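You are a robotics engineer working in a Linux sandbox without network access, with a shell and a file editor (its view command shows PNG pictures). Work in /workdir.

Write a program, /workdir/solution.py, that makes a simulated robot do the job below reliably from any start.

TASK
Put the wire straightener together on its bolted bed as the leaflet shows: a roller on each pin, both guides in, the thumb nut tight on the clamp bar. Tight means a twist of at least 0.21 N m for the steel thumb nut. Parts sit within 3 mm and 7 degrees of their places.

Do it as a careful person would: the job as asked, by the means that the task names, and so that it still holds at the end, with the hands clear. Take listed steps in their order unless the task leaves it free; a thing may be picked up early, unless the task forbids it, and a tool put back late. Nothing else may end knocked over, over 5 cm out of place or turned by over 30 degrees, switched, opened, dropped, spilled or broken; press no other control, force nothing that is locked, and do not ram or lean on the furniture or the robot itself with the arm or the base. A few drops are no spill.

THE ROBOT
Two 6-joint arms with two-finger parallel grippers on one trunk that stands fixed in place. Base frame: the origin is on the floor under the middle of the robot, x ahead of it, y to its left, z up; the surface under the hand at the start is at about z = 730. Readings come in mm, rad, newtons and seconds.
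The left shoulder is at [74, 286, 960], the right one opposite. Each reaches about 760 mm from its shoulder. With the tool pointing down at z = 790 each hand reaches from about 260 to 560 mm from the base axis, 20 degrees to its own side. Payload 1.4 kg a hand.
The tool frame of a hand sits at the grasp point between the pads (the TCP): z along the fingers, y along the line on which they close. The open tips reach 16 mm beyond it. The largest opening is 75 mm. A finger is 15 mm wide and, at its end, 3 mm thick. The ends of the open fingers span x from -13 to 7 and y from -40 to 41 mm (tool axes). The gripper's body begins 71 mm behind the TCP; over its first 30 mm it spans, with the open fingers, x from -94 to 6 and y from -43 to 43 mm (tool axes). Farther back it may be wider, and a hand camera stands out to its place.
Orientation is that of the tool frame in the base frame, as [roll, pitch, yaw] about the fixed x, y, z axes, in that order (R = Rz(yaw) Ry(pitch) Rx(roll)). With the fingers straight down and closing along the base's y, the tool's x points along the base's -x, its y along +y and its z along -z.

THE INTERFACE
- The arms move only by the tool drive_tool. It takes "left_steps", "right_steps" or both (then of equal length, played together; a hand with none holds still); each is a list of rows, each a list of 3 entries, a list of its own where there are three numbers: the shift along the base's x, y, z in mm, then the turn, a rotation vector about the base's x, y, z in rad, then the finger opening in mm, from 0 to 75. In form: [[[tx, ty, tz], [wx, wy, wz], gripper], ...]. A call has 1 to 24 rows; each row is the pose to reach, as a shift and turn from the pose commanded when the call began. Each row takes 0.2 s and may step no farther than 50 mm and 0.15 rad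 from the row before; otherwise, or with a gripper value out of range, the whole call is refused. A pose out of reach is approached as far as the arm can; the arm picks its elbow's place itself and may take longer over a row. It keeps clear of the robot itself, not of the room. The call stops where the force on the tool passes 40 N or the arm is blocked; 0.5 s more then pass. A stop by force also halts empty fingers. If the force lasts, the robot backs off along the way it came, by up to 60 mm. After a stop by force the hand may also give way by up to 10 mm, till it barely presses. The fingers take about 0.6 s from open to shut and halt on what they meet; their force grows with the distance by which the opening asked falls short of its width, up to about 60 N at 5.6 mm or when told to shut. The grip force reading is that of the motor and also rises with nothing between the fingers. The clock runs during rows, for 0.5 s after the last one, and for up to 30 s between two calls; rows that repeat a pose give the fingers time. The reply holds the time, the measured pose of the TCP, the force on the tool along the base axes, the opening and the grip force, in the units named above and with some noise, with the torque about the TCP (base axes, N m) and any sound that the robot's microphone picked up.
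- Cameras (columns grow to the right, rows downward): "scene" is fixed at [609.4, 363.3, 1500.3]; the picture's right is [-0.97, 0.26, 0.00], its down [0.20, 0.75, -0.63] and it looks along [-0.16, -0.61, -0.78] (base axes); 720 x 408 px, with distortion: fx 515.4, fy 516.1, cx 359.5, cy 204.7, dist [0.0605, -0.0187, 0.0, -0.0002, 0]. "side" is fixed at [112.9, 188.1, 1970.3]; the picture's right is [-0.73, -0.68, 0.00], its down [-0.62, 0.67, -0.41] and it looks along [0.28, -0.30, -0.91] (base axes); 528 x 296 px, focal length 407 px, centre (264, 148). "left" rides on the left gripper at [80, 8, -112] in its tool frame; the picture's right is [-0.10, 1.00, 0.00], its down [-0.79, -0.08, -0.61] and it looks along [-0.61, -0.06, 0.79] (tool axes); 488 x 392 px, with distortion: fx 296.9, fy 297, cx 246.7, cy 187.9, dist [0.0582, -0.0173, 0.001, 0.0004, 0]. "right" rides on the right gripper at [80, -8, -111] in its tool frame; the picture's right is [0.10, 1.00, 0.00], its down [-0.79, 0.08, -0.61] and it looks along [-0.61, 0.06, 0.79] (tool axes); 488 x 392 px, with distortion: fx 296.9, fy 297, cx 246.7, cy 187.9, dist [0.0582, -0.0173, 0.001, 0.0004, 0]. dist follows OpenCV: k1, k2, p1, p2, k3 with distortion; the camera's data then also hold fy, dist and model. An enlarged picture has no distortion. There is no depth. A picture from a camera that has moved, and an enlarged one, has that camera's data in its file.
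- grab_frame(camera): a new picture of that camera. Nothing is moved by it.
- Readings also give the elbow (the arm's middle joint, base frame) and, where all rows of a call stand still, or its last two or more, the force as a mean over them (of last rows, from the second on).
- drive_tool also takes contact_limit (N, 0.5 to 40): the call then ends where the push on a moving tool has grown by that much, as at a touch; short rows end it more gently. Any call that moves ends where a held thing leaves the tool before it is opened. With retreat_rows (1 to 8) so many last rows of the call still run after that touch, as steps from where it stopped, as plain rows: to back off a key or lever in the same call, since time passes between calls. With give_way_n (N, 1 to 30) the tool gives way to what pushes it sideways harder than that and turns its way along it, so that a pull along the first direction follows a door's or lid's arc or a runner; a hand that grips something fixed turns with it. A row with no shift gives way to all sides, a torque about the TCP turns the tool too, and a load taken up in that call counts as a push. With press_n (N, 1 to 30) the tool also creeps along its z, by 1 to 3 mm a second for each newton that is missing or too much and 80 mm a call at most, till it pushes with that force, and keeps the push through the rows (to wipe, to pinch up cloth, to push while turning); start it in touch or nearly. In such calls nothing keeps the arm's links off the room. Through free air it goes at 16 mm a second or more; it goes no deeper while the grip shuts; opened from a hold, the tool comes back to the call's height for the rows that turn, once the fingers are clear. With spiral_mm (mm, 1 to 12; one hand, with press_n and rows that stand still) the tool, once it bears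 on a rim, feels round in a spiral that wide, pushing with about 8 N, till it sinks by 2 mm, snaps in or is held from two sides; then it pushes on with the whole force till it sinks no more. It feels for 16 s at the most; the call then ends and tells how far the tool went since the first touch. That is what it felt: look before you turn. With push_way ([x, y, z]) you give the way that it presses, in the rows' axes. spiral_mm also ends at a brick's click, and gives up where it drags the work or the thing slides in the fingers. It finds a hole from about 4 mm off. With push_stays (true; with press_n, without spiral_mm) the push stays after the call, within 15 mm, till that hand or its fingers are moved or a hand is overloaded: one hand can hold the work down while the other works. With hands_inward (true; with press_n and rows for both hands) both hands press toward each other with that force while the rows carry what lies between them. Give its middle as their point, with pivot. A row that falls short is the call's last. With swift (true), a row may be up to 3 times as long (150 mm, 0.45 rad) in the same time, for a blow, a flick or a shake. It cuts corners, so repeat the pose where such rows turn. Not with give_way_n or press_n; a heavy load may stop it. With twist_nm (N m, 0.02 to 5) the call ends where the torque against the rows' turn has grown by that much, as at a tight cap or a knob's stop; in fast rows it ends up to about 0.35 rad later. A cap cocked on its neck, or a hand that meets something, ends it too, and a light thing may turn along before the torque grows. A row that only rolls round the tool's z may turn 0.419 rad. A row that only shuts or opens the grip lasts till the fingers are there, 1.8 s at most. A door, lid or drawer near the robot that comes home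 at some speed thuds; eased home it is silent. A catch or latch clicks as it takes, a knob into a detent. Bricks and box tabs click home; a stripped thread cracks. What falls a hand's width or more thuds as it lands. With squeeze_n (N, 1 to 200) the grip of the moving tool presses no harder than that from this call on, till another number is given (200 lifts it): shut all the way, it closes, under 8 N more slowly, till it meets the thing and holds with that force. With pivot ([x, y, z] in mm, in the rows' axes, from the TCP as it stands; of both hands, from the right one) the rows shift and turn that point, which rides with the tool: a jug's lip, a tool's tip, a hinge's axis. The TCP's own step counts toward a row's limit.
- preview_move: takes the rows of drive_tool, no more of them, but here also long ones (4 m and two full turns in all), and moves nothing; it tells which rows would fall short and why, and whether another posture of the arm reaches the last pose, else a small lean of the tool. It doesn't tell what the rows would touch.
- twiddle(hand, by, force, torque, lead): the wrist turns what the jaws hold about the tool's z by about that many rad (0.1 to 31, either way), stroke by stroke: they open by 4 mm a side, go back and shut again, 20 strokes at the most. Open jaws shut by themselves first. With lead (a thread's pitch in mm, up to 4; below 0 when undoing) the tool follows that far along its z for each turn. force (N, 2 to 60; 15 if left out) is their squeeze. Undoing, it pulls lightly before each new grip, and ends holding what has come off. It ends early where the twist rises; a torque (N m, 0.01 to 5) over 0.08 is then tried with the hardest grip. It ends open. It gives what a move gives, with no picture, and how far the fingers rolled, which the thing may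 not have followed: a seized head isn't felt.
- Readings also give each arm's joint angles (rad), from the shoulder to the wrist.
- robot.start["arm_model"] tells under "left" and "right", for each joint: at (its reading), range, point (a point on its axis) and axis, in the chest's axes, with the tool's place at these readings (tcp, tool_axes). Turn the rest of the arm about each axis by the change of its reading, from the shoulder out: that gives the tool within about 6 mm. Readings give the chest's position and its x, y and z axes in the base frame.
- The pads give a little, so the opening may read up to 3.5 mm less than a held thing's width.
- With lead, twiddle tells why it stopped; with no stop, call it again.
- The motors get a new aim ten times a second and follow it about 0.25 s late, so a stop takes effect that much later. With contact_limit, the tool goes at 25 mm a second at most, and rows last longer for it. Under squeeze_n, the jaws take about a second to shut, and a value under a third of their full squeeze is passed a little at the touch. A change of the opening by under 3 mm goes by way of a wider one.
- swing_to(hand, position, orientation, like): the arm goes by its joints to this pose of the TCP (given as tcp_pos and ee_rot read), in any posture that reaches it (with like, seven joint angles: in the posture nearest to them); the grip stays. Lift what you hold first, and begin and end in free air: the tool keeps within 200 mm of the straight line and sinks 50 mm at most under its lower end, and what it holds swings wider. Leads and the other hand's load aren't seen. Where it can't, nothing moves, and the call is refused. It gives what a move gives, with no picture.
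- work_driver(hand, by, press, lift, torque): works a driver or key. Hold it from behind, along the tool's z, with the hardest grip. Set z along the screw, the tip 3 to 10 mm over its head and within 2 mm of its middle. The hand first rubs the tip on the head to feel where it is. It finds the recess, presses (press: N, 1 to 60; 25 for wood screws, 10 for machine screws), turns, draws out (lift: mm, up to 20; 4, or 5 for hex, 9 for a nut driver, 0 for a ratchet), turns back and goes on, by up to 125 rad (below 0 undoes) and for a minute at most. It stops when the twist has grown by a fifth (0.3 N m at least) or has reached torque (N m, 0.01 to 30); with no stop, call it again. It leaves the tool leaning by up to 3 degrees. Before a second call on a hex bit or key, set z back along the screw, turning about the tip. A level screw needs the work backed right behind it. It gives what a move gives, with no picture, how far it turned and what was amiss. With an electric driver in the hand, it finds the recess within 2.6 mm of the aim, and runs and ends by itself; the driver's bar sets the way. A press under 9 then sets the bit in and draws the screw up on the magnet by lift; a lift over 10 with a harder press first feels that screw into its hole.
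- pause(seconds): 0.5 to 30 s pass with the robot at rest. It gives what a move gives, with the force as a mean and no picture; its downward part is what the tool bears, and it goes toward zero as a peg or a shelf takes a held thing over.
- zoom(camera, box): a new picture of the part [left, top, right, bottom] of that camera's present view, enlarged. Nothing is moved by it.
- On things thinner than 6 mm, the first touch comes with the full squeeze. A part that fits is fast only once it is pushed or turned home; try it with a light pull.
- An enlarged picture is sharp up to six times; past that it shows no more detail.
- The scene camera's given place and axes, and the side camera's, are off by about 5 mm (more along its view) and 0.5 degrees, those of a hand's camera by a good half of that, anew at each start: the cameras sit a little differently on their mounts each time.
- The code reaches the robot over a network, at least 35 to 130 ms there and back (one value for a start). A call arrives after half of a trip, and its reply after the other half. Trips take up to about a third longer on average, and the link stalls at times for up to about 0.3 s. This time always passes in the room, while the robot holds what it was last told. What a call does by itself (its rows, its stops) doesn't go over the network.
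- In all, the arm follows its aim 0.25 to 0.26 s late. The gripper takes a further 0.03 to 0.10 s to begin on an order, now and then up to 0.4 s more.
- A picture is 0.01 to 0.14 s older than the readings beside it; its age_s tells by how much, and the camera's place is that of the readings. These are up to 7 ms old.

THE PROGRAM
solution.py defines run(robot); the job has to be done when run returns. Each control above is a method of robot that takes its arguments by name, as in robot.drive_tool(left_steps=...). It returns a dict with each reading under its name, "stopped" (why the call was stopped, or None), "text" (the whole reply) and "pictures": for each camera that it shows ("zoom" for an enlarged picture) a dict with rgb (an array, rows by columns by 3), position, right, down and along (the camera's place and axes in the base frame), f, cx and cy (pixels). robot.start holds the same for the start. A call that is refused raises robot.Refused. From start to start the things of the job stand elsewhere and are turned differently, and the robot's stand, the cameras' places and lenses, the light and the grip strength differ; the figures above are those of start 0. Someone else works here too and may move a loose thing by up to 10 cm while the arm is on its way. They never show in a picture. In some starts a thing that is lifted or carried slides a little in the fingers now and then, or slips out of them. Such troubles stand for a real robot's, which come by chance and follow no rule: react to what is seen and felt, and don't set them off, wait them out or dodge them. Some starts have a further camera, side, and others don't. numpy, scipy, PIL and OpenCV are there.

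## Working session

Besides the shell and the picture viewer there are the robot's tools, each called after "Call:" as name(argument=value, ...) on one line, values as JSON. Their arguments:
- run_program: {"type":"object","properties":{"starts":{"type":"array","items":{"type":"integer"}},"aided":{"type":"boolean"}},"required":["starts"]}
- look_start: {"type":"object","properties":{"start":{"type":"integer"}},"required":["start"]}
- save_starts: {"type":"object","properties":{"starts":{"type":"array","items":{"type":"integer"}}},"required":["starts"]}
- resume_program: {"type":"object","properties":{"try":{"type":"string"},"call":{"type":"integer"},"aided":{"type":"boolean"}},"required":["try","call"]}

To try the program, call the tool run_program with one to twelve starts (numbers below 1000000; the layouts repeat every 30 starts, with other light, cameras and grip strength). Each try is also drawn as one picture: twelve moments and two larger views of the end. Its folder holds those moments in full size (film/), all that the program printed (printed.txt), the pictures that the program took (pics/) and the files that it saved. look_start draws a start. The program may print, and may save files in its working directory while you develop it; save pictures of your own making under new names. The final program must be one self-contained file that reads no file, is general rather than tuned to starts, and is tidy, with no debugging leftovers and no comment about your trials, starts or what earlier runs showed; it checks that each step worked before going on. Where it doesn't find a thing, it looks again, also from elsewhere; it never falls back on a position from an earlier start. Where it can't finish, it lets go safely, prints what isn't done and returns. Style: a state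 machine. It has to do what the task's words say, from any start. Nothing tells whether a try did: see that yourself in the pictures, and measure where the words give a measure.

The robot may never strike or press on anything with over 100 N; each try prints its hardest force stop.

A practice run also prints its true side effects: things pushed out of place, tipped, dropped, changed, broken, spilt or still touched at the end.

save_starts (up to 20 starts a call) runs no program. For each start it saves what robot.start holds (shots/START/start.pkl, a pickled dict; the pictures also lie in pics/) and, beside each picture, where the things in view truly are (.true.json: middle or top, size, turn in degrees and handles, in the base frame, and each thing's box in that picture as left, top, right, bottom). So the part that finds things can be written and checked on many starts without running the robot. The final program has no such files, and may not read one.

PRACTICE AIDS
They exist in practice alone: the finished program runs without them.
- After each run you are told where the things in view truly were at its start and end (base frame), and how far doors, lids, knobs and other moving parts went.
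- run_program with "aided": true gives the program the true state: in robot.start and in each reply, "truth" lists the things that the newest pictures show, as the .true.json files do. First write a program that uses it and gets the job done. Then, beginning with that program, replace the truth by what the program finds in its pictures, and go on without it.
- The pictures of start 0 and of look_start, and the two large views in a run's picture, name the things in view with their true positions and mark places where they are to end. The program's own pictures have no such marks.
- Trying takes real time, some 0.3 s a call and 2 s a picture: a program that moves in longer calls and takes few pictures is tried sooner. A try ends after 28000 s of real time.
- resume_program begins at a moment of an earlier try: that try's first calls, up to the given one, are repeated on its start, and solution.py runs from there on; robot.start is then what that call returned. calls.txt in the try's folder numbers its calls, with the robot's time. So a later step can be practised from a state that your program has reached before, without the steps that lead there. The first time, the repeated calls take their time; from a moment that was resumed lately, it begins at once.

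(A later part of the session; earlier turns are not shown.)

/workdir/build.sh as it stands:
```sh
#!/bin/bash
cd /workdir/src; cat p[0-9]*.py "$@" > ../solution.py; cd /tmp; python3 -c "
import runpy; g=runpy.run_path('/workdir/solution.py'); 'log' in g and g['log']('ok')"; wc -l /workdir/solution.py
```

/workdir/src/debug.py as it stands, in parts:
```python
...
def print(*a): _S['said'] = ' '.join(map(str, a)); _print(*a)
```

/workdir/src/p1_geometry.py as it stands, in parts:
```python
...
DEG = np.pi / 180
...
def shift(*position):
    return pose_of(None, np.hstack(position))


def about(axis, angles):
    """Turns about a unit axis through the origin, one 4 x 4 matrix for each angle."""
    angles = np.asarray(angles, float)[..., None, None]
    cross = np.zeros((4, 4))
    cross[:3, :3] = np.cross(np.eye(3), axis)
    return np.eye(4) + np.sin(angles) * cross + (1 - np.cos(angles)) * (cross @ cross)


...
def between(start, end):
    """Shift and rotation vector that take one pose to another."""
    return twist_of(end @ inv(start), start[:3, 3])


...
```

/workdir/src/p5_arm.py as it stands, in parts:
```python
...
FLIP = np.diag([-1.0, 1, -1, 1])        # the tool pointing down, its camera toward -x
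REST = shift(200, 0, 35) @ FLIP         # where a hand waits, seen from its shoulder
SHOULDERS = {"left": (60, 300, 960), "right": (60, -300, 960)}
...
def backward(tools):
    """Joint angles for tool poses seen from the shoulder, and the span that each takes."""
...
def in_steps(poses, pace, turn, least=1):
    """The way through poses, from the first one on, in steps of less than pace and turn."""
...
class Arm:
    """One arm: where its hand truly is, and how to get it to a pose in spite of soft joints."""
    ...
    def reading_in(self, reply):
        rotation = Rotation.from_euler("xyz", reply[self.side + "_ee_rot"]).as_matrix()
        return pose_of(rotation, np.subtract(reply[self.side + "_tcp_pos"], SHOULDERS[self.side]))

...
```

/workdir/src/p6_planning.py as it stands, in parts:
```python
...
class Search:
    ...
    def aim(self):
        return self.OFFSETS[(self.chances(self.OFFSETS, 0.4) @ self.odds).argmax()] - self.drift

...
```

```bash
cd /workdir; sed -n 520,971p src/p7*.py
```

```text
            found = [lead]
        for thing in sift(found, self.things)[:1]:
            thing.top_unknown = thing.kind is GUIDE and not upright(thing.pose)
            sure = thing.score > SURE - 0.06 * (thing.kind is PIN)
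            (self.loose if sure else self.doubtful).append(thing)
        return State.CHOOSE

    def find_top(self):
        """Tells the ends of a fallen guide apart by its hole, which lies nearer the top."""
        guide = next(thing for thing in self.loose if thing.top_unknown)
        arm = self.nearest_arm(guide.at)
        self.plan = Plan(arm=arm, thing=guide)
        flat = abs(guide.pose[2, 0]) > 0.7
        along_hole = wrap(yaw_of(guide.pose) - arm.bearing(guide.at), np.pi)
        azimuth = 0 if flat else np.clip(along_hole / DEG, -70, 70)
        for tilt in (5, 15) if flat else (25, 15):
            self.overlook(arm, guide.at, azimuth, tilt, distance=55)
            lead = hole_lead(self.sight_thing(arm, guide, 14), guide.pose)
            if abs(lead) > 0.04:
                guide.pose = guide.pose @ about(X, np.pi * (lead < 0))
                guide.top_unknown = False
                return State.CHOOSE
        raise Setback("the guide's hole does not show")

    def choose(self):
        """Picks the next step: for a part, an arm and a grip, and if need be a stopover."""
        seat = self.next_seat
        if seat is None:
            return State.INSPECT
        if seat.thing:
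            self.plan = Plan(arm=self.plan.arm, thing=seat.thing, seat=seat)
            return State.TIGHTEN if seat.checked else State.CHECK
        self.leads = [lead for lead in self.leads if self.missing([lead.kind])
                      and not any(overlap(lead, thing) for thing in self.loose)]
        things = [thing for thing in self.loose if thing.kind is seat.kind]
        if self.leads:
            return State.CONFIRM
        if not things:
            return State.SEARCH
        if any(thing.top_unknown for thing in things):
            return State.FIND_TOP
        plans = (self.plans_for([thing for thing in things if on_bed(thing.at)], seat)
                 or self.plans_for(things, seat) or self.clearing_plans(things))
        if not plans or self.setbacks[seat] > MOST_SETBACKS:
            self.loose = [thing for thing in self.loose if thing not in things]
            raise Setback(f"no {seat.kind.name} can be brought to its place")
        self.plan = min(plans, key=lambda plan: plan.cost + 0.7 * (plan.arm is not self.plan.arm))
        return State.APPROACH

    def plans_for(self, things, seat):
        """The ways to bring one of these things to a seat: straight, or else by a stopover."""
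        pairs = [(thing, self.obstacles(thing)) for thing in things]
        plans = [best_plan(pick_choices([arm], thing, solids), thing, seat, solids)
                 for thing, solids in pairs if upright(thing.pose) for arm in self.arms]
        return [plan for plan in plans if plan.arm] or self.stopovers_for(things)

    def stopovers_for(self, things):
        """The ways to set one of these things down on a better place."""
        plans = []
        for thing in things:
            solids, seat = self.obstacles(thing), self.free_seat(thing.kind)
            choices = (pick_choices(self.arms, thing, solids, rough=upright(thing.pose))
                       or pick_choices(self.arms, thing, solids, rough=True))
            plans.append(stopover_plan(choices, self.arms, thing, seat, solids, self.room))
        return [plan for plan in plans if plan.arm]

    def clearing_plans(self, things):
        """The ways to set aside a part that keeps the hands from one of these things."""
        others = [other for other in self.loose
                  if other.kind in PARTS and not other.top_unknown and other not in things]
        for thing, radius in itertools.product(things, (60, 120, 200)):
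            near = [other for other in others if norm(other.at - thing.at) < radius]
            if near and pick_choices(self.arms, thing, self.obstacles(thing, *near), rough=True):
                culprits = [other for other in near if pick_choices(
                    self.arms, thing, self.obstacles(thing, other), rough=True)]
                return self.stopovers_for(culprits or near)
        return []

    # ---- the states: taking a part

    def approach(self):
        """Brings the hand over the part and finds the part with the hand's camera."""
        arm, thing = self.plan.arm, self.plan.thing
        tool = thing.pose @ self.plan.grip
        back = (CARRY_HEIGHT - apply(tool, FINGERTIP)[:, 2].min()) / -tool[2, 2]
        back *= 1 if tool[2, 0] < 0.2 else 0.5
        self.bring(arm, tool @ shift(0, 0, -back), self.plan.width + PICK_ROOM)
        before = thing.pose
        self.sight_thing(arm, thing, 14)
        change = between(before, thing.pose)
        if norm(change[:2]) > 8 or norm(change[3:]) > 12 * DEG:
            self.setbacks[self.next_seat] += 0.3
            thing.pose = shift(0, 0, -change[2]) @ thing.pose
            return State.CHOOSE
        return State.GRASP

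    def grasp(self):
        """Looks again from just above the part, takes it and lifts it."""
        arm, thing, grip = self.plan.arm, self.plan.thing, self.plan.grip
        bite = thing.corners[:, 2].max() - apply(thing.pose @ grip, FINGERTIP)[:, 2].min()
        arm.glide(shift(0, 0, bite + 6) @ thing.pose @ grip, 20)
        self.sight_thing(arm, thing, 5)
        tool = thing.pose @ grip
        arm.settle(shift(0, 0, bite + 2) @ tool, apply(tool, PINCH), 1.8)
        arm.settle(tool, apply(tool, PINCH), 1.3, 8, 2)
        if apply(arm.tool, PINCH)[2] > apply(tool, PINCH)[2] + 5:
            self.loose.remove(thing)
            raise Setback(f"the hand does not get down to the {thing.kind.name}")
        self.taken_with, self.hold = arm.tool, inv(arm.tool) @ thing.pose
        self.hold = shift(0, -self.hold[1, 3], 0) @ self.hold
        arm.set_fingers(0, squeeze_n=60)
        self.loose.remove(thing)
        if not self.holding(arm):
            raise Setback(f"the fingers missed the {thing.kind.name}")
        arm.load = apply(self.hold, thing.kind.corners)
        if thing.kind is PIN:
            arm.glide(shift(0, 0, 18) @ tool, 5, 0, False)
        arm.glide(arm.clear(tool, self.room), 20, 0)
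        return State.CARRY

    def carry(self):
        """Takes the part over its seat or its stopover."""
        arm, seat = self.plan.arm, self.plan.seat
        if not self.holding(arm):
            raise Setback(f"the {seat.kind.name} slipped out")
        if seat.kind is NUT and seat in self.seats:
            _, wound_back = self.sweep(arm, self.plan.goal, self.plan.grip, 3)
            self.plan.goal = self.plan.goal @ about(Z, wound_back)
        arm.travel(self.goal_tool(0), self.room)
        if seat not in self.seats:
            return State.SET_DOWN
        self.sight_bed(arm)
        self.touch = None
        self.probe = Search({BLOCK: (0.7, 6), ROLLER: 0.6}.get(seat.kind, 1.2))
        return State.INSERT

    def set_down(self):
        """Sets the part down on the table, to take it again with another grip."""
        arm, thing = self.plan.arm, self.plan.thing
        self.sight_hold(arm)
        if self.hold_changed():
            return self.replan(None)
        arm.glide(self.goal_tool(-8), 20)
        arm.trace([self.goal_tool(-8), self.goal_tool(3)])
        thing.pose = self.plan.seat.pose
        self.setbacks[self.next_seat] += 1
        if thing.kind is BLOCK and not upright(thing.pose):
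            return State.TOPPLE
        self.loose.append(thing)
        self.let_go(arm, self.plan.width + 2 * RELEASE_ROOM, thing.kind.bite + 6)
        return State.CHOOSE if self.setbacks[self.next_seat] <= MOST_SETBACKS else State.FINISH

    def topple(self):
        """Leans the slide block, which stands on its long side, so that it falls flat."""
        arm, block = self.plan.arm, self.plan.thing
        start, foot = self.goal_tool(1), block.at * (1, 1, 0)

        def leant(axis, angle):
            return turning(axis, angle, foot + np.cross(axis, Z) * BLOCK.size[2] / 2)

        axes = [block.pose[:3, 0], -block.pose[:3, 0]]
        ends = np.array([leant(axis, 35) @ start for axis in axes])
        best = effort(arm, ends, self.plan.width + RELEASE_ROOM, self.obstacles()).argmin()
        arm.trace([start, ends[best]], 4)
        arm.set_fingers(self.plan.width + RELEASE_ROOM)
        arm.load = np.empty((0, 3))
        arm.glide(ends[best] @ shift(0, 0, -35), 6)
        self.let_go(arm, arm.opening, 10)
        fallen = leant(axes[best], 90) @ block.pose
        self.leads = [Thing(BLOCK, fallen, 0.5, fallen[:3, 3] + 200 * Z)]
        return State.CHOOSE

    # ---- the states: fitting a part

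    def insert(self):
        """Lines the part up above its seat and tries whether it goes in."""
        arm, seat = self.plan.arm, self.plan.seat
        self.sight_hold(arm)
        if self.hold_changed():
            arm.glide(arm.clear(arm.tool, self.room), 20)
            return self.replan(seat)
        if self.touch is None:
            self.draw_hold_nearer(arm, self.farness[arm, seat.kind])
        else:
            self.learn_from_miss(arm)
        if self.probe.misses >= MOST_MISSES:
            raise Setback(f"the {seat.kind.name} does not go in")
        arm.glide(self.goal_tool(-13), 12)
        view = self.sight_bed(arm)
        if seat.host:
            self.sight_host(view, seat)
        if arm.links_for(self.goal_tool(0))[1] > LONGEST_SPAN:
            raise Setback(f"the {seat.kind.name}'s place is out of this hand's reach")
        aim = self.probe.aim
        arm.glide(self.goal_tool(-8, aim), 4)
        arm.glide(self.goal_tool(-3, aim), 4)
        arm.trace([self.goal_tool(-3, aim), self.goal_tool(7.5, aim)])
        depth, needed = self.sight_depth(arm), 2.5
        if 2 < depth < 4.8 and seat.kind is not NUT:
            arm.trace([self.goal_tool(7.5, aim), self.goal_tool(11.5, aim)])
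            depth, needed = self.sight_depth(arm), depth + 1.5
        elif depth <= needed and seat.kind is BLOCK:
            depth = self.slide_across(arm, aim)
        if depth > needed:
            return {BAR: State.LOWER_BAR, NUT: State.THREAD}.get(seat.kind, State.LOWER)
        arm.glide(self.goal_tool(-14, aim), 8)
        return State.INSERT

    def slide_across(self, arm, aim):
        """Slides the block over the rim on which it stands, toward its slot. Gives its depth."""
        touch = self.touch
        off = (self.lower_end(touch) - self.plan.seat.mouth)[0]
        across = aim - X[:2] * (off + 2 * np.sign(off))
        arm.trace([self.goal_tool(7.5, aim), self.goal_tool(4, aim), self.goal_tool(4, across),
                   self.goal_tool(7.5, across)], 1)
        depth, self.touch = self.sight_depth(arm), touch
        return depth

    def lower(self):
        """Takes the part on down, and sees that it has gone along."""
        arm, seat = self.plan.arm, self.plan.seat
        aside = self.eased_aside(arm)
        arm.trace([self.goal_tool(7, aside), self.goal_tool(seat.depth + 2.5, aside)], 3)
        if self.sight_depth(arm) > seat.depth / 2 + 1:
            return State.RELEASE
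        arm.glide(self.goal_tool(-14, aside), 4)
        return State.INSERT

    def lower_bar(self):
        """Takes the bar down the stud, and turns it a little where it comes to rest on a lug."""
        arm = self.plan.arm
        aside, stud = self.eased_aside(arm), self.plan.seat.mouth

        def turned(angle, depth):
            return turning(Z, angle, stud) @ self.goal_tool(depth, aside)

        last = turned(0, 7)
        for angle in (0, 2.5, -2.5, 5, -5):
            arm.trace([last, turned(angle, 17), turned(angle, 26.5)], 3)
            last = turned(angle, 26.5)
            if self.sight_depth(arm) > 21.3:
                arm.trace([last, turned(0, 27.5)])
                return State.RELEASE
        raise Setback("the clamp bar does not go between the lugs")

    def thread(self):
        """Starts the nut on the stud's thread."""
        arm = self.plan.arm
        grip = inv(self.hold)
        pose = self.goal_tool(8.5, self.eased_aside(arm)) @ self.hold
        arm.trace([arm.tool, pose @ grip])
        self.swing(arm, pose, grip, 0, self.sweep(arm, pose, grip)[0], shut=True)
        return State.RELEASE

    def release(self):
        """Lets go of the part in its seat and draws the hand back."""
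        seat, thing = self.plan.seat, self.plan.thing
        if not self.holding(self.plan.arm):
            raise Setback(f"the {seat.kind.name} slipped out")
        seat.thing, thing.pose = thing, seat.place
        self.let_go(self.plan.arm, self.plan.width + RELEASE_ROOM, seat.kind.bite + 4)
        return State.CHECK

    def check(self):
        """Looks whether the part sits in its place."""
        arm, seat, thing = self.plan.arm, self.plan.seat, self.plan.seat.thing
        found = self.examine(arm, seat)
        off = between(seat.place, found.pose)
        if seated(seat, found):
            if seat.kind is NUT:
                thing.pose = shift(STUD, found.pose[2, 3])
            seat.checked = True
            for each in self.arms:
                each.shunned = []
            return State.CHOOSE
        if found.support > 0.4 and seat.kind is BLOCK and abs(off[0]) < 2 and off[2] < 8 \
                and self.setbacks[seat] < MOST_SETBACKS:
            self.setbacks[seat] += 0.5
            thing.pose = found.pose
            return State.SHOVE
        seat.thing = None
        if found.support < 0.5:
            raise Setback(f"the {seat.kind.name} is not in its place")
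        self.note_setback()
        thing.pose = found.pose
        self.loose.append(thing)
        return State.CHOOSE

    def shove(self):
        """With shut fingers, pushes the block off the end guide on which one end of it rests."""
        seat, block = self.plan.seat, self.plan.seat.thing
        downhill = Y * np.sign(block.pose[1, 2])
        tools = facing(*np.array(list(itertools.product(AZIMUTHS, TILTS))).T)
        fingers = np.einsum("nij,pj->npi", tools[:, :3, :3], hand_points(0))
        fingers[..., 2] -= fingers[..., 2].min(1, keepdims=True)
        lead = (fingers @ downhill).max(1, where=fingers[..., 2] < 12, initial=-99)
        tools[:, :3, 3] = seat.pose[:3, 3] - downhill * (BLOCK.size[0] / 2 + lead[:, None])
        tools[:, 0, 3] -= tools[:, 0, :3] @ FINGERTIP[:2].mean(0)
        tools[:, 2, 3] = END_GUIDE_TOP + 4.5 - (tools[:, 2, :3] @ FINGERTIP.T).min(1)
        starts = shift(downhill * (block.at @ downhill - 9)) @ tools
        ends = shift(downhill * 11) @ tools
        costs = np.array([effort(arm, starts, 0, self.obstacles(), 20) + strain(arm, ends)
                          + 2 * (arm is not self.plan.arm) for arm in self.arms])
        if np.isinf(costs.min()):
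            raise Setback("the slide block rests on an end guide")
        which, best = np.unravel_index(costs.argmin(), costs.shape)
        arm, start, end = self.arms[which], starts[best], ends[best]
        self.plan.arm = arm
        self.bring(arm, start, 0.0)
        arm.glide(shift(0, 0, 22) @ start)
        self.sight_bed(arm)
        arm.settle(start, apply(start, PINCH), 1.5, 6, 2)
        arm.trace([start, end])
        arm.trace([end, shift(downhill * -8) @ tools[best]], 4)
        block.pose = seat.place
        self.let_go(arm, 0, 15)
        arm.set_fingers(75)
        return State.CHECK

    # ---- the states: the thumb nut

    def sweep(self, arm, pose, grip, limit=7):
        """The least and the most that the nut can be turned from a pose with one grip on it,
        within a limit to the effort."""
        turns = np.arange(-140, 141, 5) * DEG
        solids = self.obstacles(next(seat.thing for seat in self.seats if seat.kind is NUT))
        cost = effort(arm, pose @ about(Z, turns) @ grip, NUT_OPENING + 3, solids, 8)
        blocked, best = np.r_[-1, np.flatnonzero(cost > limit), len(turns)], cost.argmin()
        if cost[best] > limit:
            return 0.0, 0.0
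        return turns[blocked[blocked < best].max() + 1], turns[blocked[blocked > best].min() - 1]

    def swing(self, arm, pose, grip, start, end, shut):
        """Takes the hand round the stud from one turn to another; if shut, down the thread too.
        Gives the twist with which the nut bears against that."""
        rows = rows_needed(np.r_[0, 0, 0, Z * (end - start)], 1, 0.14)
        turns = start + (end - start) * eased(rows)
        arm.follow([shift(0, 0, shut * THREAD_PITCH * (turn - start) / (2 * np.pi))
                    @ pose @ about(Z, turn) @ grip for turn in turns], 2 if shut else 1, not shut)
        force = self.room.base[:3, :3] @ arm.reply[arm.side + "_wrist_force"]
        lever = (arm.tool[:3, 3] - pose[:3, 3]) / 1000
        return arm.reply[arm.side + "_moment"][2] + np.cross(lever, force)[2]

    def widest_sweep(self, seat):
        """The arm and the grip that turn the nut the farthest in a stroke, and that stroke."""
        found = []
        tools = next(grips(Thing(NUT, seat.pose)))[1][:len(TILTS)]
        for arm, (tool, tilt) in itertools.product(self.arms, zip(tools, TILTS)):
            grip = about(Z, arm.bearing(seat.mouth)) @ inv(seat.pose) @ tool
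            low, high = self.sweep(arm, seat.pose, grip)
            merit = high - low - 2 * abs(tilt) + 30 * DEG * (arm is self.plan.arm)
            found.append((merit if high > low else -np.inf, arm, grip, low, high))
        return max(found, key=lambda sweep: sweep[0])[1:]

    def tighten(self):
        """Runs the nut down stroke by stroke, and at the end by short steps until it is tight."""
        seat = self.next_seat
        nut, seat.checked = seat.thing, False
        arm, grip, low, high = self.widest_sweep(seat)
        self.plan = Plan(0, arm, NUT.size[0], grip, seat.pose, nut, seat)
        self.bring(arm, nut.pose @ about(Z, high) @ grip, NUT_OPENING)
        arm.glide(shift(0, 0, 16) @ nut.pose @ about(Z, high) @ grip)
        self.sight_bed(arm)
        arm.settle(nut.pose @ about(Z, high) @ grip, nut.at, 2)
        drop, twists, rise = THREAD_PITCH * (high - low) / (2 * np.pi), [0.08], 0
        for stroke in range(int(14 / max(drop, 0.1))):
            if stroke % 3 == 0:
                self.sight_nut(arm, nut, 1 if stroke == 0 else 0.5)
            left = nut.at[2] - seat.pose[2, 3] - drop
            ready = nut.pose @ about(Z, high) @ grip
            if norm(twist_of(arm.tool @ inv(ready), nut.at)[:3]) > 3.2:
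                arm.settle(ready, nut.at, 2)
            arm.set_fingers(0, squeeze_n=50)
            if not self.holding(arm):
                raise Setback("the fingers missed the thumb nut")
            steps = int((high - low) / (28 * DEG)) + 1 if left < 0.8 or rise > 0.15 else 1
            turns = np.linspace(high, low, steps + 1)
            for start, end in zip(turns, turns[1:]):
                twist = self.swing(arm, nut.pose, grip, start, end, shut=True)
                last, rise = rise, twist - min(np.median(twists), 0.15)
                twists.append(twist)
                nut.pose = shift(0, 0, THREAD_PITCH * (end - start) / (2 * np.pi)) @ nut.pose
                if left < 2.5 and (rise > NUT_TWIST or min(last, rise) > NUT_HELD_TWIST):
                    self.tight, seat.checked, nut.pose = True, True, seat.pose
                    self.let_go(arm, NUT_OPENING, NUT.bite + 4)
                    return State.CHOOSE
            arm.set_fingers(NUT_OPENING)
            self.swing(arm, nut.pose, grip, low, high, shut=False)
        raise Setback("the thumb nut does not get tight")

    def sight_nut(self, arm, nut, trust):
        """Measures how far down the stud the nut is."""
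        self.sight_bed(arm)
        view = self.hand_view(arm, nut.corners + 3 * Z).behind(self.solids(nut))
        found = fit(view, NUT.shape, nut.pose, spread(1.5, 2, 1, 1), (8, 5, 3, 2, 1.4, 1))
        if found.support > 0.5:
            nut.pose = shift(STUD, nut.at[2] + trust * (found.pose[2, 3] - nut.at[2]))

    # ---- the states: ending

    def inspect(self):
        """Looks over the finished straightener; its topmost parts vouch for those beneath."""
        arm = self.plan.arm
        self.overlook(arm, RAIL_TOP * Z, 0)
        for seat in self.seats:
            if seat.kind in (ROLLER, GUIDE) and not seated(seat, self.examine(arm, seat)):
                seat.checked = False
                return State.CHOOSE
        return State.FINISH

    def recover(self):
        """Gets the hand clear after a setback: with its part to a stopover, or else empty."""
        arm, setbacks = self.plan.arm, self.setbacks[self.next_seat]
        if setbacks > MOST_SETBACKS + 4 or setbacks > MOST_SETBACKS and not (arm and len(arm.load)):
            return State.FINISH
        if self.room is None:
            return State.LOCATE
        if min(len(each.sightings) for each in self.arms) < 3:
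            return State.CALIBRATE
        if arm and len(arm.load) and self.holding(arm):
            arm.glide(arm.clear(arm.tool, self.room), 12)
            return self.replan(None)
        if arm and arm.parked is None:
            if len(arm.load):
                self.plan.thing.pose = arm.tool @ self.hold
            self.let_go(arm, arm.opening or arm.gap + RELEASE_ROOM, 10)
        return State.SURVEY

    def finish(self):
        """Tells what is not done, and takes the hands clear."""
        for seat in self.seats:
            if not seat.checked:
                print(f"Not done: a {seat.kind.name} is not in its place.")
        if not self.tight:
            print("Not done: the thumb nut is not tight.")
        for arm in self.arms if self.room else ():
            if arm.parked is None:
                self.let_go(arm, arm.opening or arm.gap + RELEASE_ROOM, 10)
                self.park(arm, arm.rests[-1])
        return State.DONE


def seated(seat, found):
    """Whether a fit has a part in its seat. The nut may still be up on its thread."""
    off = between(seat.place, found.pose)
    aside, height = (3.5, 11) if seat.kind is NUT else (2.8, 2.6)
    return (found.support > 0.42 and found.shown > 0.3 and norm(off[:2]) < aside
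            and -2.8 < off[2] < height and norm(off[3:5]) < 2.5 * DEG)


def run(robot):
    Job(robot).work()
```

```bash
cd /workdir; ls runs | tail -25; d=$(ls -d runs/*start27* | head -5); echo $d; for x in $d; do echo == $x; ls $x; done; cat src/debug.py
```

```text
032_start41
032_start42
032_start49
033_start11
034_start32
034_start41
034_start49
035_start31
035_start46
035_start49
036_start33
036_start35
036_start37
036_start39
037_start20
037_start21
037_start22
037_start23
037_start24
038_start25
038_start26
038_start27
038_start28
038_start29
039_start27
runs/038_start27 runs/039_start27
== runs/038_start27
calls.txt
film
film.png
pics
printed.txt
solution.py
== runs/039_start27
calls.pkl
calls.txt
film
film.png
log.txt
moves.pkl
pics
printed.txt
rec.pkl
solution.py


# ---- dev only
import os, pickle, time, traceback
np.set_printoptions(precision=1, suppress=True, linewidth=200)
_L = open('log.txt', 'w', buffering=1); _REC = []; _CALLS = []; _S = dict(n=0, t=0, truth=[], job=None, pic=None)
_print = print
def log(*a): _print(f"{_S['n']:4d} {_S['t']:6.1f}", *a, file=_L)
def _tw(t): return f"[{t[0]:.1f} {t[1]:.1f} {t[2]:.1f} | {t[3]/DEG:.1f} {t[4]/DEG:.1f} {t[5]/DEG:.1f}]"
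def _pp(T): return f"({T[0,3]:.1f} {T[1,3]:.1f} {T[2,3]:.1f} yaw {yaw_of(T)/DEG:.0f} lean {np.arccos(min(1,abs(T[2,2])))/DEG:.1f})"
class _Robot:
    def __init__(s, r): s._r = r; s.start = r.start; s.Refused = r.Refused
    def __getattr__(s, name):
        def call(**k):
            r = getattr(s._r, name)(**k); _S['n'] += 1; _S['t'] = r.get('time_s', _S['t'])
            if r.get('truth'): _S['truth'] = r['truth']
            if r.get('pictures'): _S['pic'] = _S['n'] + 1
            if r.get('stopped'): log('  STOPPED', r['stopped'])
            for l in r['text'].split('\n'):
                if any(w in l.lower() for w in ('reach', 'would meet', 'sound', 'heard', 'thud', 'click', 'crack', 'felt', 'fell')): log('  TEXT', l[:300])
            _S['text'] = r['text']
            if name == 'drive_tool':
                side = 'left' if 'left_steps' in k else 'right'; a = next(a for a in _S['job'].arms if a.side == side)
                _CALLS.append(dict(n=_S['n'], side=side, steps=k[side + '_steps'], command=a.command.copy(), known=a.command_known, sag=a.sag.copy(), reply={q: v for q, v in r.items() if q not in ('pictures', 'truth')}))
                if r.get('stopped') or 'out of reach' in r['text']:
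                    log('  JOINTS', side, np.array(r[side + '_joint angles']) / DEG, 'ik', backward(a.reading_in(r))[0] / DEG, 'sag', a.sag / DEG, 'known', a.command_known, 'rows', len(k[side + '_steps']))
            return r
        return call
def _slim(v):
    v = copy.copy(v); v.soft = None; v.rgb = None; return v.__dict__ | dict(screens=[(s.corners, s.planes) for s in v.screens])
def _name(shape): return next((k for k, v in globals().items() if getattr(v, 'shape', None) is shape), 'BED' if shape is BED else 'other')
_depth = [0]
def _wrapfit():
    global fit, locate, find_camera
    f0, l0, c0 = fit, locate, find_camera
    def fit(view, shape, guess, doubt, *a, **k):
        r = f0(view, shape, guess, doubt, *a, **k)
        if not _depth[0] and _S['job'] and _S['state'] != 'survey':
            log('  fit', _name(shape), f'pic {_S["pic"]} sup {r.support:.2f} shown {r.shown:.2f}', _tw(between(guess, r.pose)), 'sd', _tw(np.minimum(r.doubt, 99)))
            _REC.append(dict(pic=_S['pic'], view=_slim(view), shape=_name(shape), guess=guess, pose=r.pose, doubt=doubt, args=(a, k), support=r.support))
        return r
    def locate(view, kind, poses, *a, **k):
        _depth[0] += 1; r = l0(view, kind, poses, *a, **k); _depth[0] -= 1
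        if _S['state'] != 'survey':
            log('  locate', kind.name, f'pic {_S["pic"]} score {r.score:.2f}', _tw(between(poses[len(poses) // 2], r.pose)), _pp(r.pose))
            _REC.append(dict(pic=_S['pic'], view=_slim(view), shape=_name(kind.shape), guess=poses[len(poses) // 2], pose=r.pose, support=r.score))
        return r
    def find_camera(view, doubt, wide=False):
        before = view.pose; _depth[0] += 1; r = c0(view, doubt, wide); _depth[0] -= 1
        log('  camera', f'pic {_S["pic"]} wide {wide} sup {r.support:.2f} shown {r.shown:.2f}', _tw(twist_of(inv(r.pose), apply(before, (0, 0, 135)))), 'sd', _tw(np.minimum(r.doubt, 99)))
        _REC.append(dict(pic=_S['pic'], view=_slim(view), shape='BED', guess=np.eye(4), pose=np.eye(4), before=before, support=r.support))
        return r
_wrapfit()
def _wrapmove(name):
    f0 = getattr(Arm, name)
    def f(self, goal, *a, **k):
        r = f0(self, goal, *a, **k)
        if name == 'travel': goal = self.clear(goal, *a, **k)
        log('  ' + name, self.side[0], _pp(goal), 'miss', _tw(twist_of(self.tool @ inv(goal), apply(goal, PINCH))), 'F', np.array(self.reply[self.side + '_wrist_force']), 'gap', self.gap)
        return r
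    setattr(Arm, name, f)
for _n in ('travel', 'glide'): _wrapmove(_n)
def _wrapfingers():
    f0 = Arm.set_fingers
    def f(self, opening, **k):
        t = self.tool; r = f0(self, opening, **k)
        log('  fingers', opening, '->', self.gap, self.reply[self.side + '_grasp_force'], 'N, hand moved', _tw(between(t, self.tool))); return r
    Arm.set_fingers = f
_wrapfingers()
def _true(job, kinds=None):
    out = []
    for t in _S['truth']:
        if kinds is None or kinds.split()[-1] in t['name']:
            out.append(f"{t['name'].split()[-1]} {apply(job.room.base, t['centre'])} yaw {t['yaw'] + yaw_of(job.room.base) / DEG:.0f} tilt {t['tilt']}")
    return out
def _truth(job, name, at=None):
    near = [t for t in _S['truth'] if name.split()[-1] in t['name']]
    near = sorted(near, key=lambda t: norm(apply(job.room.base, t['centre'])[:2] - (job.plan.arm.tool[:2, 3] if at is None else at)))[:1]
    return [f"truth {apply(job.room.base, t['centre'])} yaw {t['yaw'] + yaw_of(job.room.base) / DEG:.0f} tilt {t['tilt']}" for t in near]
def _wrapjob():
    d0, s0, w0, h0 = Job.sight_depth, Job.sight_seat, Job.swing, Job.sight_hold
    def sight_depth(self, arm):
        r = d0(self, arm); k = self.plan.seat.kind; P = arm.tool @ self.hold
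        log('  DEPTH', k.name.split()[-1], f'try {self.probe.misses} aim', self.probe.aim, f'seen {r:.1f}', (self.lower_end(self.touch) - self.plan.seat.mouth)[:2], f'kin {self.plan.seat.rim + k.size[2] / 2 - P[2, 3]:.1f}', *_truth(self, k.name)); return r
    def sight_seat(self, view, seat):
        _depth[0] += 1; r = s0(self, view, seat); _depth[0] -= 1
        log('  SEAT', seat.kind.name.split()[-1], f'pic {_S["pic"]} sup {r.support:.2f} shown {r.shown:.2f}', _tw(between(seat.place, r.pose)), f'ev {r.evidence:.0f}', seated(seat, r), *_truth(self, seat.kind.name, seat.place[:2, 3]))
        _REC.append(dict(pic=_S['pic'], view=_slim(view.behind(BED.solids + self.solids(seat.thing))), shape=_name(seat.kind.shape), guess=seat.place, pose=r.pose, support=r.support)); return r
    def swing(self, arm, pose, grip, a, b, shut):
        r = w0(self, arm, pose, grip, a, b, shut)
        if shut: log('  NUT', f'{a / DEG:.0f}..{b / DEG:.0f} z {pose[2, 3]:.1f} Mz {r:.2f}', _tw(twist_of(arm.tool @ inv(pose @ about(Z, b) @ grip), pose[:3, 3])), 'gap', arm.gap, *_truth(self, 'nut'))
        return r
    def sight_hold(self, arm):
        global fit
        f1, got, before = fit, [], self.hold
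        def fit(view, *a, **k): r = f1(view, *a, **k); got.append((r, view)); return r
        _depth[0] += 1
        try: h0(self, arm)
        finally: fit = f1; _depth[0] -= 1
        log('  HOLD', self.plan.thing.kind.name.split()[-1], f'pic {_S["pic"]} sups', ' '.join(f'{r.support:.2f}/{r.evidence:.0f}' for r, _ in got), 'change', _tw(between(before, self.hold)), 'now', _pp(arm.tool @ self.hold), *_truth(self, self.plan.thing.kind.name))
        _REC.append(dict(pic=_S['pic'], view=_slim(got[0][1]), shape=_name(self.plan.thing.kind.shape), guess=before, pose=self.hold, support=got[0][0].support, hold=True))
    Job.sight_depth, Job.sight_seat, Job.swing, Job.sight_hold = sight_depth, sight_seat, swing, sight_hold
_wrapjob()
def _wrapmore():
    global hole_lead
    h0 = hole_lead
    def hole_lead(view, pose):
        r = h0(view, pose); log('  HOLE', f'pic {_S["pic"]} lead {r:.3f}', pose[:3, 2]); return r
_wrapmore()
def _wrapboth():
    global in_both
    b0 = in_both
    def in_both(views, kind, poses, doubt):
        _depth[0] += 1; st = _S['state']; _S['state'] = 'survey'; r = b0(views, kind, poses, doubt); _depth[0] -= 1; _S['state'] = st
        log('  BOTH', kind.name.split()[-1], f'z {poses[0][2, 3]:.0f} axis z {poses[0][2, 2]:.2f} x {poses[0][2, 0]:.0f} -> {r.score:.2f}', _pp(r.pose))
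        _REC.append(dict(pic=_S['pic'], view=_slim(views[1]), other=_slim(views[0]), shape=_name(kind.shape), guess=poses[0], pose=r.pose, support=r.score)); return r
_wrapboth()
_MOVES = []
def _wrapjoints():
    f0, s0, l0 = Arm.follow, Arm.send, Job.learn_from_miss
    def send(self, aims, **k):
        _S['aims'] = backward(np.array(aims))[0]; return s0(self, aims, **k)
    def follow(self, tools, rest=2, free=True):
        a = dict(n=_S['n'], side=self.side, start=self.joints.copy(), links=self.links.copy(), targets=self.links_for(np.array(tools))[0], sag=self.sag.copy(), rest=rest, free=free, load=len(self.load) > 0, state=_S['state'])
        f0(self, tools, rest, free); _MOVES.append(a | dict(aims=_S['aims'], end=self.joints.copy(), end_links=self.links.copy(), force=self.reply[self.side + '_wrist_force']))
    def learn_from_miss(self, arm):
        a = self.lower_end(self.touch) - self.plan.seat.mouth; l0(self, arm)
        log('  TOUCH', a, '->', self.lower_end(self.touch) - self.plan.seat.mouth, f'farness {self.farness[arm, self.plan.seat.kind]:.1f}')
    Arm.follow, Arm.send, Job.learn_from_miss = follow, send, learn_from_miss
_wrapjoints()
def _short(t): return f'{t.kind.name.split()[-1][:3]}{"" if t.pose[2, 2] > .99 else "~"} {t.at[0]:.0f},{t.at[1]:.0f},{t.at[2]:.0f} {t.score:.2f};'
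def run(robot):
    robot = _Robot(robot); _S['state'] = 'survey'; t0 = time.process_time()
    job = _S['job'] = Job(robot)
    if 'prepare' in globals(): prepare(job)
    state = State.LOCATE
    try:
        while state is not State.DONE:
            if _S['t'] > globals().get("CAP", 2200) and state is not State.FINISH: log('CAP'); print('time cap'); state = State.FINISH
            _S['state'] = 'survey' if state in (State.LOCATE, State.SEARCH) else state.name.lower(); log(state.name, f'cpu {time.process_time() - t0:.0f}')
            plan, count = job.plan, len(job.loose); new = job.step(state)
            if new is State.RECOVER: log('  SETBACK', _S.get('said'), *(_truth(job, plan.thing.kind.name) if plan.thing else []))
            if state in (State.SURVEY, State.SEARCH): log('  leads', *map(_short, job.leads), 'missing', *[k.name for k in job.missing(PARTS)])
            if state is State.SURVEY: log('  things', *map(_short, job.loose))
            if state is State.CONFIRM: log('  CONFIRMED', *[_short(t) + ' '.join(_truth(job, t.kind.name, t.at[:2])) for t in job.loose[count:]])
            if job.plan is not plan and job.plan.grip is not None:
                p = job.plan; log('  PLAN', p.thing.kind.name, p.arm.side, f'cost {p.cost:.1f} width {p.width:.0f} pick', _pp(p.thing.pose @ p.grip), 'place', _pp(p.goal @ p.grip), 'seat' if p.seat in job.seats else 'STOPOVER')
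            if state in (State.APPROACH,) and _S['truth']: log('  ', *_truth(job, job.plan.thing.kind.name))
            if state is State.LOCATE and job.room: log('  ROOM', job.room.near_edge, job.room.right_edge, _pp(job.room.easel))
            if state is State.CALIBRATE: [log('  ERRORS', a.side, a.errors[:6] / DEG, a.errors[6:9]) for a in job.arms]
            if state is State.INSPECT: pickle.dump([(s.kind.name, s.place, s.thing and s.thing.pose) for s in job.seats], open('seats.pkl', 'wb'))
            state = new
    except Exception:
        log(traceback.format_exc()); print(traceback.format_exc()[-600:])
    pickle.dump(_REC, open('rec.pkl', 'wb')); pickle.dump(_CALLS, open('calls.pkl', 'wb')); pickle.dump(_MOVES, open('moves.pkl', 'wb')); log('END', f'cpu {time.process_time() - t0:.0f}')
def print(*a): _S['said'] = ' '.join(map(str, a)); _print(*a)
```

```bash
cd /workdir; cat runs/038_start27/printed.txt; wc runs/038_start27/calls.txt; grep -n -i "stop\|left the" runs/038_start27/calls.txt | cut -c1-300 | head -30; sed -n 1,5p runs/038_start27/calls.txt | cut -c1-300
```

```text
Setback in CARRY: stopped in row 9 (right hand): the held thing left the tool; the commanded pose is now the measured one
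Setback in CHECK: the thumb nut is not in its place
Setback in CARRY: the thumb nut slipped out
Setback in TIGHTEN: stopped in row 20 (right hand): the held thing left the tool; the commanded pose is now the measured one
Setback in TIGHTEN: the right arm falls short
Setback in SURVEY: the right arm falls short
Setback in SURVEY: the right arm falls short
Setback in CHECK: the right arm falls short
Setback in TIGHTEN: stopped in row 3 (right hand): the force on the tool passed its limit at 50 N (the readings are from after the stop); the commanded pose is now the measured one
Setback in SURVEY: the right arm falls short
Setback in TIGHTEN: stopped in row 3 (right hand): the force on the tool passed its limit at 56 N (the readings are from after the stop); the commanded pose is now the measured one
Setback in SURVEY: the right arm falls short
Setback in TIGHTEN: stopped in row 4 (right hand): the force on the tool passed its limit at 42 N (the readings are from after the stop); the commanded pose is now the measured one
Setback in SURVEY: the right arm falls short
Setback in TIGHTEN: stopped in row 3 (right hand): the force on the tool passed its limit at 56 N (the readings are from after the stop); the commanded pose is now the measured one
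Setback in SURVEY: the right arm falls short
Not done: a thumb nut is not in its place.
Not done: a pin is not in its place.
Not done: a pin is not in its place.
Not done: a pin is not in its place.
Not done: a pin is not in its place.
Not done: a pin is not in its place.
Not done: a roller is not in its place.
Not done: a roller is not in its place.
Not done: a roller is not in its place.
Not done: a roller is not in its place.
Not done: a roller is not in its place.
Not done: a guide is not in its place.
Not done: a guide is not in its place.
Not done: the thumb nut is not tight.
Setback in FINISH: the right arm falls short
 423 1692 9030 runs/038_start27/calls.txt
1 0.1 s grab_frame
2 0.6 s zoom
3 3.8 s drive_tool
4 7.0 s drive_tool
5 7.2 s grab_frame
```

```bash
cd /workdir; cat > src/x_halt.py <<'EOF'


def run(robot):
    np.set_printoptions(precision=2, suppress=True, linewidth=200)
    arm = Arm(robot, "right")
    A = about(Z, -10 * DEG) @ REST
    B = about(Z, 10 * DEG) @ shift(470, 0, -90) @ FLIP
    def raw(aim, **o):
        rows = in_steps([arm.command, aim], 40, 0.12)
        rows += rows[-1:] * 2
        tw = [between(arm.command, r) for r in rows]
        r = robot.drive_tool(right_steps=[[t[:3].tolist(), t[3:].tolist(), 75] for t in tw], **o)
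        m = arm.reading_in(r); arm.reply = r
        if r["stopped"] or "out of reach" in r["text"]:
            print("   HALT", r["stopped"], "|", r["text"][:260].replace("\n", " / "))
            arm.command = m
        else:
            arm.command = aim
        return m
    def rep(tag, aim, m):
        t = between(aim, m); print(tag, t[:3], t[3:] / DEG, 'joints', (backward(m)[0] - backward(aim)[0]) / DEG)
    def cycle(tag):
        raw(A); rep(tag + " B", B, raw(B)); rep(tag + " A", A, raw(A))
    def swing(aim):
        r = robot.swing_to(hand="right", position=(aim[:3, 3] + SHOULDERS["right"]).tolist(),
                           orientation=Rotation.from_matrix(aim[:3, :3]).as_euler("xyz").tolist(),
                           like=None) if False else None
        like = list(arm.reply["right_joint angles"])
        t0 = arm.reply["time_s"]
        r = robot.swing_to(hand="right", position=(aim[:3, 3] + SHOULDERS["right"]).tolist(),
                           orientation=Rotation.from_matrix(aim[:3, :3]).as_euler("xyz").tolist(), like=like)
        print("   SWING", r["time_s"] - t0, r["stopped"], r["text"][:200].replace("\n", " / "), like, r["right_joint angles"])
        arm.command = aim; arm.reply = r
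        rep("   swung", aim, arm.reading_in(r))
    cycle("base1"); cycle("base2")
    m = raw(B, contact_limit=0.5); m2 = raw(arm.command); rep("   hold after halt", m, m2)
    cycle("soft halt")
    swing(A); cycle("after swing")
    raw(B); m = raw(shift(0, 0, -170) @ B, contact_limit=15); print("   at", m[:3, 3]); m2 = raw(arm.command); rep("   hold after halt", m, m2)
    raw(shift(0, 0, 80) @ arm.command)
    cycle("table halt")
    swing(A); cycle("after swing")
    raw(B); m = raw(shift(150, 0, 0) @ B); m2 = raw(arm.command); rep("   hold after halt", m, m2)
    cycle("reach halt")
    raw(B); swing(B); cycle("after swing at B")
EOF
./build.sh x_halt.py
```

```text
2655 /workdir/solution.py
```

Call:
look_start(start=27)

```text
time_s: 0.0
left_tcp_pos: [320.2, 94.8, 966.6]
left_ee_rot: [-3.129, 0.002, 3.133]
left_wrist_force: [-0.4, -0.4, -0.4]
left_moment: [-0.06, -0.01, 0.05]
left_opening: 74.9
left_grasp_force: 0.1
left_joint angles: [0.59, 0.36, 0.0, 1.452, 1.321, 1.56, 0.581]
left_elbow: [153.8, 236.3, 1207.3]
right_tcp_pos: [294.5, -158.0, 1014.6]
right_ee_rot: [3.133, 0.003, -3.134]
right_wrist_force: [-0.1, -0.8, -0.9]
right_moment: [0.01, 0.01, -0.01]
right_opening: 75.1
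right_grasp_force: 0.0
right_joint angles: [0.469, 0.157, 0.0, 1.517, 1.459, 1.564, 0.461]
right_elbow: [117.9, -272.7, 1220.1]
chest position: [-0.1, -0.1, 959.9]
chest axes: [[1.0, -0.0002, 0.0], [0.0002, 1.0, 0.0], [0.0, 0.0, 1.0]]
pictures: runs/040_start27/pics/000_scene.png, runs/040_start27/pics/000_right.png, runs/040_start27/pics/000_left.png, runs/040_start27/pics/000_side.png
```

View /workdir/runs/040_start27/pics/000_scene.png

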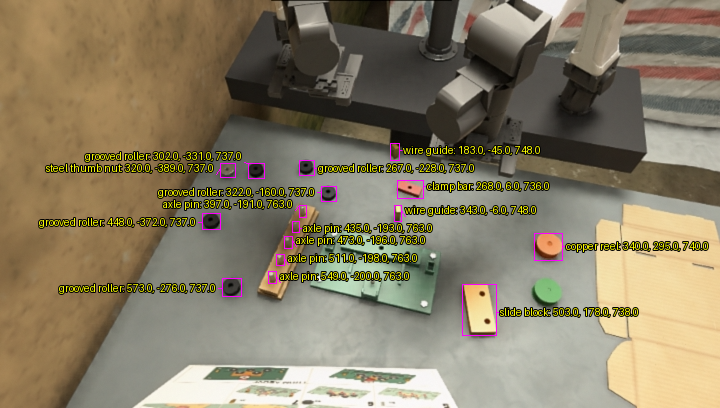

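```bash
cd /workdir; sed -i 's/B = about(Z, 10 \* DEG) @ shift(470, 0, -90)/B = about(Z, -3 * DEG) @ shift(455, 0, -90)/' src/x_halt.py; ./build.sh x_halt.py
```

```text
2655 /workdir/solution.py
```

Call:
run_program(starts=[27], aided=true)

```text
start 27: the program ran to its end; ended at 82 s after 37 calls; force stops 0; side effects: none; picture: runs/041_start27/film.png
truly, at the start (base frame, mm): slide block middle [503.0, 178.0, 738.0], turned -164.0 degrees; axle pin middle [397.0, -191.0, 763.0], turned -94.0 degrees; grooved roller middle [448.0, -372.0, 737.0], turned 18.0 degrees; axle pin middle [435.0, -193.0, 763.0], turned -94.0 degrees; grooved roller middle [573.0, -276.0, 737.0], turned 157.0 degrees; axle pin middle [473.0, -196.0, 763.0], turned -94.0 degrees; grooved roller middle [322.0, -160.0, 737.0], turned 51.0 degrees; axle pin middle [511.0, -198.0, 763.0], turned -94.0 degrees; grooved roller middle [267.0, -228.0, 737.0], turned 161.0 degrees; axle pin middle [549.0, -200.0, 763.0], turned -94.0 degrees; grooved roller middle [302.0, -331.0, 737.0], turned 71.0 degrees; wire guide middle [183.0, -45.0, 748.0], turned 136.0 degrees; wire guide middle [343.0, -6.0, 748.0], turned -74.0 degrees; clamp bar middle [268.0, 6.0, 736.0], turned 170.0 degrees; steel thumb nut middle [320.0, -389.0, 737.0], turned -113.0 degrees; copper reel middle [340.0, 295.0, 740.0], turned -90.0 degrees
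truly, at the end (base frame, mm): slide block middle [503.0, 178.0, 738.0], turned -164.0 degrees; axle pin middle [397.0, -191.0, 763.0], turned -94.0 degrees; grooved roller middle [448.0, -372.0, 737.0], turned 18.0 degrees; axle pin middle [435.0, -193.0, 763.0], turned -94.0 degrees; grooved roller middle [573.0, -276.0, 737.0], turned 157.0 degrees; axle pin middle [473.0, -196.0, 763.0], turned -94.0 degrees; grooved roller middle [322.0, -160.0, 737.0], turned 51.0 degrees; axle pin middle [511.0, -198.0, 763.0], turned -94.0 degrees; grooved roller middle [267.0, -228.0, 737.0], turned 161.0 degrees; axle pin middle [549.0, -200.0, 763.0], turned -94.0 degrees; grooved roller middle [302.0, -331.0, 737.0], turned 71.0 degrees; wire guide middle [183.0, -45.0, 748.0], turned 136.0 degrees; wire guide middle [343.0, -6.0, 748.0], turned -74.0 degrees; clamp bar middle [268.0, 6.0, 736.0], turned 170.0 degrees; steel thumb nut middle [320.0, -389.0, 737.0], turned -113.0 degrees; copper reel middle [340.0, 295.0, 740.0], turned -90.0 degrees
s line, as far along as the tool got | time_s: 39.1 / left_tcp_pos: [320.3, 94.7, 966.7] / left_ee_rot: [-3.128, 0.002, 3.133] / left_wrist_force: [-0.3, 0.2, -0.4] / left_moment: [-0.01, 0.0, 0.0] / left_opening: 74.9 / left_grasp_force: 0.0 / left_joint angles: [0.59, 0.36, 0.0, 1.452, 1.321, 1.56, 0.581] / left
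   at [ 452.6  -26.2 -212.7]
   hold after halt [-0.   0.3  0.1] [-0.03 -0.51  0.11] joints [ 0.05 -0.7   1.29 -1.1  -0.   -0.07]
table halt B [2.72 2.21 0.  ] [ 0.38 -1.   -0.3 ] joints [ 0.1  -0.68  1.13 -1.43  0.43  0.4 ]
table halt A [ 3.64  1.23 -2.2 ] [ 0.19 -1.08  0.06] joints [ 0.18 -0.22  0.53 -1.34  0.38  0.13]
   SWING 0.7999999999999972 None time_s: 50.8 / left_tcp_pos: [320.3, 94.6, 966.7] / left_ee_rot: [-3.128, 0.002, 3.133] / left_wrist_force: [-0.1, 0.2, -0.2] / left_moment: [-0.01, 0.04, 0.01] / left_opening: 74.9 / left_grasp_force: 0.1 / left_j [-0.169, -0.108, 0.0, 1.874, 1.36, 1.564, 0.002] [-0.171, -0.108, 0.0, 1.871, 1.372, 1.567, 0.003]
   swung [ 1.14  1.53 -0.8 ] [ 0.13 -0.43  0.11] joints [ 0.28 -0.18  0.28 -0.49  0.2   0.17]
after swing B [2.32 1.91 1.9 ] [ 0.22 -0.7  -0.7 ] joints [ 0.09 -0.25 -0.07 -0.37  0.25  0.79]
after swing A [ 1.34  2.03 -0.6 ] [ 0.21 -0.33 -0.29] joints [ 0.29 -0.06  0.14 -0.37  0.26  0.58]
   HALT None | time_s: 60.9 / left_tcp_pos: [320.3, 94.7, 966.7] / left_ee_rot: [-3.128, 0.002, 3.133] / left_wrist_force: [0.2, -0.1, 0.4] / left_moment: [-0.01, 0.04, -0.01] / left_opening: 74.9 / left_grasp_force: 0.1 / left_joint angles: [0.59, 0.36, 0.0, 1.452, 1.321, 1.56, 0.581] / le
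   hold after halt [-1.2  0.4 -0.1] [ 0.01  0.17 -0.  ] joints [ 0.04 -0.55  1.15 -0.43  0.    0.04]
reach halt B [4.02 1.41 2.4 ] [-0.09 -1.2  -0.13] joints [ 0.18 -0.43  0.06 -0.84 -0.03  0.31]
reach halt A [ 4.64 -0.27  1.3 ] [-0.08 -0.63  0.11] joints [ 0.12  0.45 -0.8  -0.28  0.03  0.01]
   SWING 0.7999999999999972 None time_s: 73.5 / left_tcp_pos: [320.3, 94.7, 966.7] / left_ee_rot: [-3.128, 0.002, 3.133] / left_wrist_force: [1.0, -0.4, 0.0] / left_moment: [-0.01, 0.02, 0.02] / left_opening: 74.9 / left_grasp_force: 0.1 / left_jo [-0.051, 1.021, 0.0, 0.724, 1.381, 1.571, 0.002] [-0.052, 1.025, 0.0, 0.726, 1.381, 1.571, 0.003]
   swung [0.72 0.41 1.5 ] [ 0.   -0.57 -0.13] joints [ 0.03 -0.75  0.98 -0.8   0.03  0.16]
after swing at B B [2.42 0.21 0.7 ] [ 0.05 -0.81 -0.53] joints [-0.04 -0.42  0.5  -0.89  0.08  0.49]
after swing at B A [1.44 0.23 1.8 ] [-0.1  -0.39 -0.18] joints [ 0.1  -0.04 -0.44  0.08 -0.04  0.28]
```

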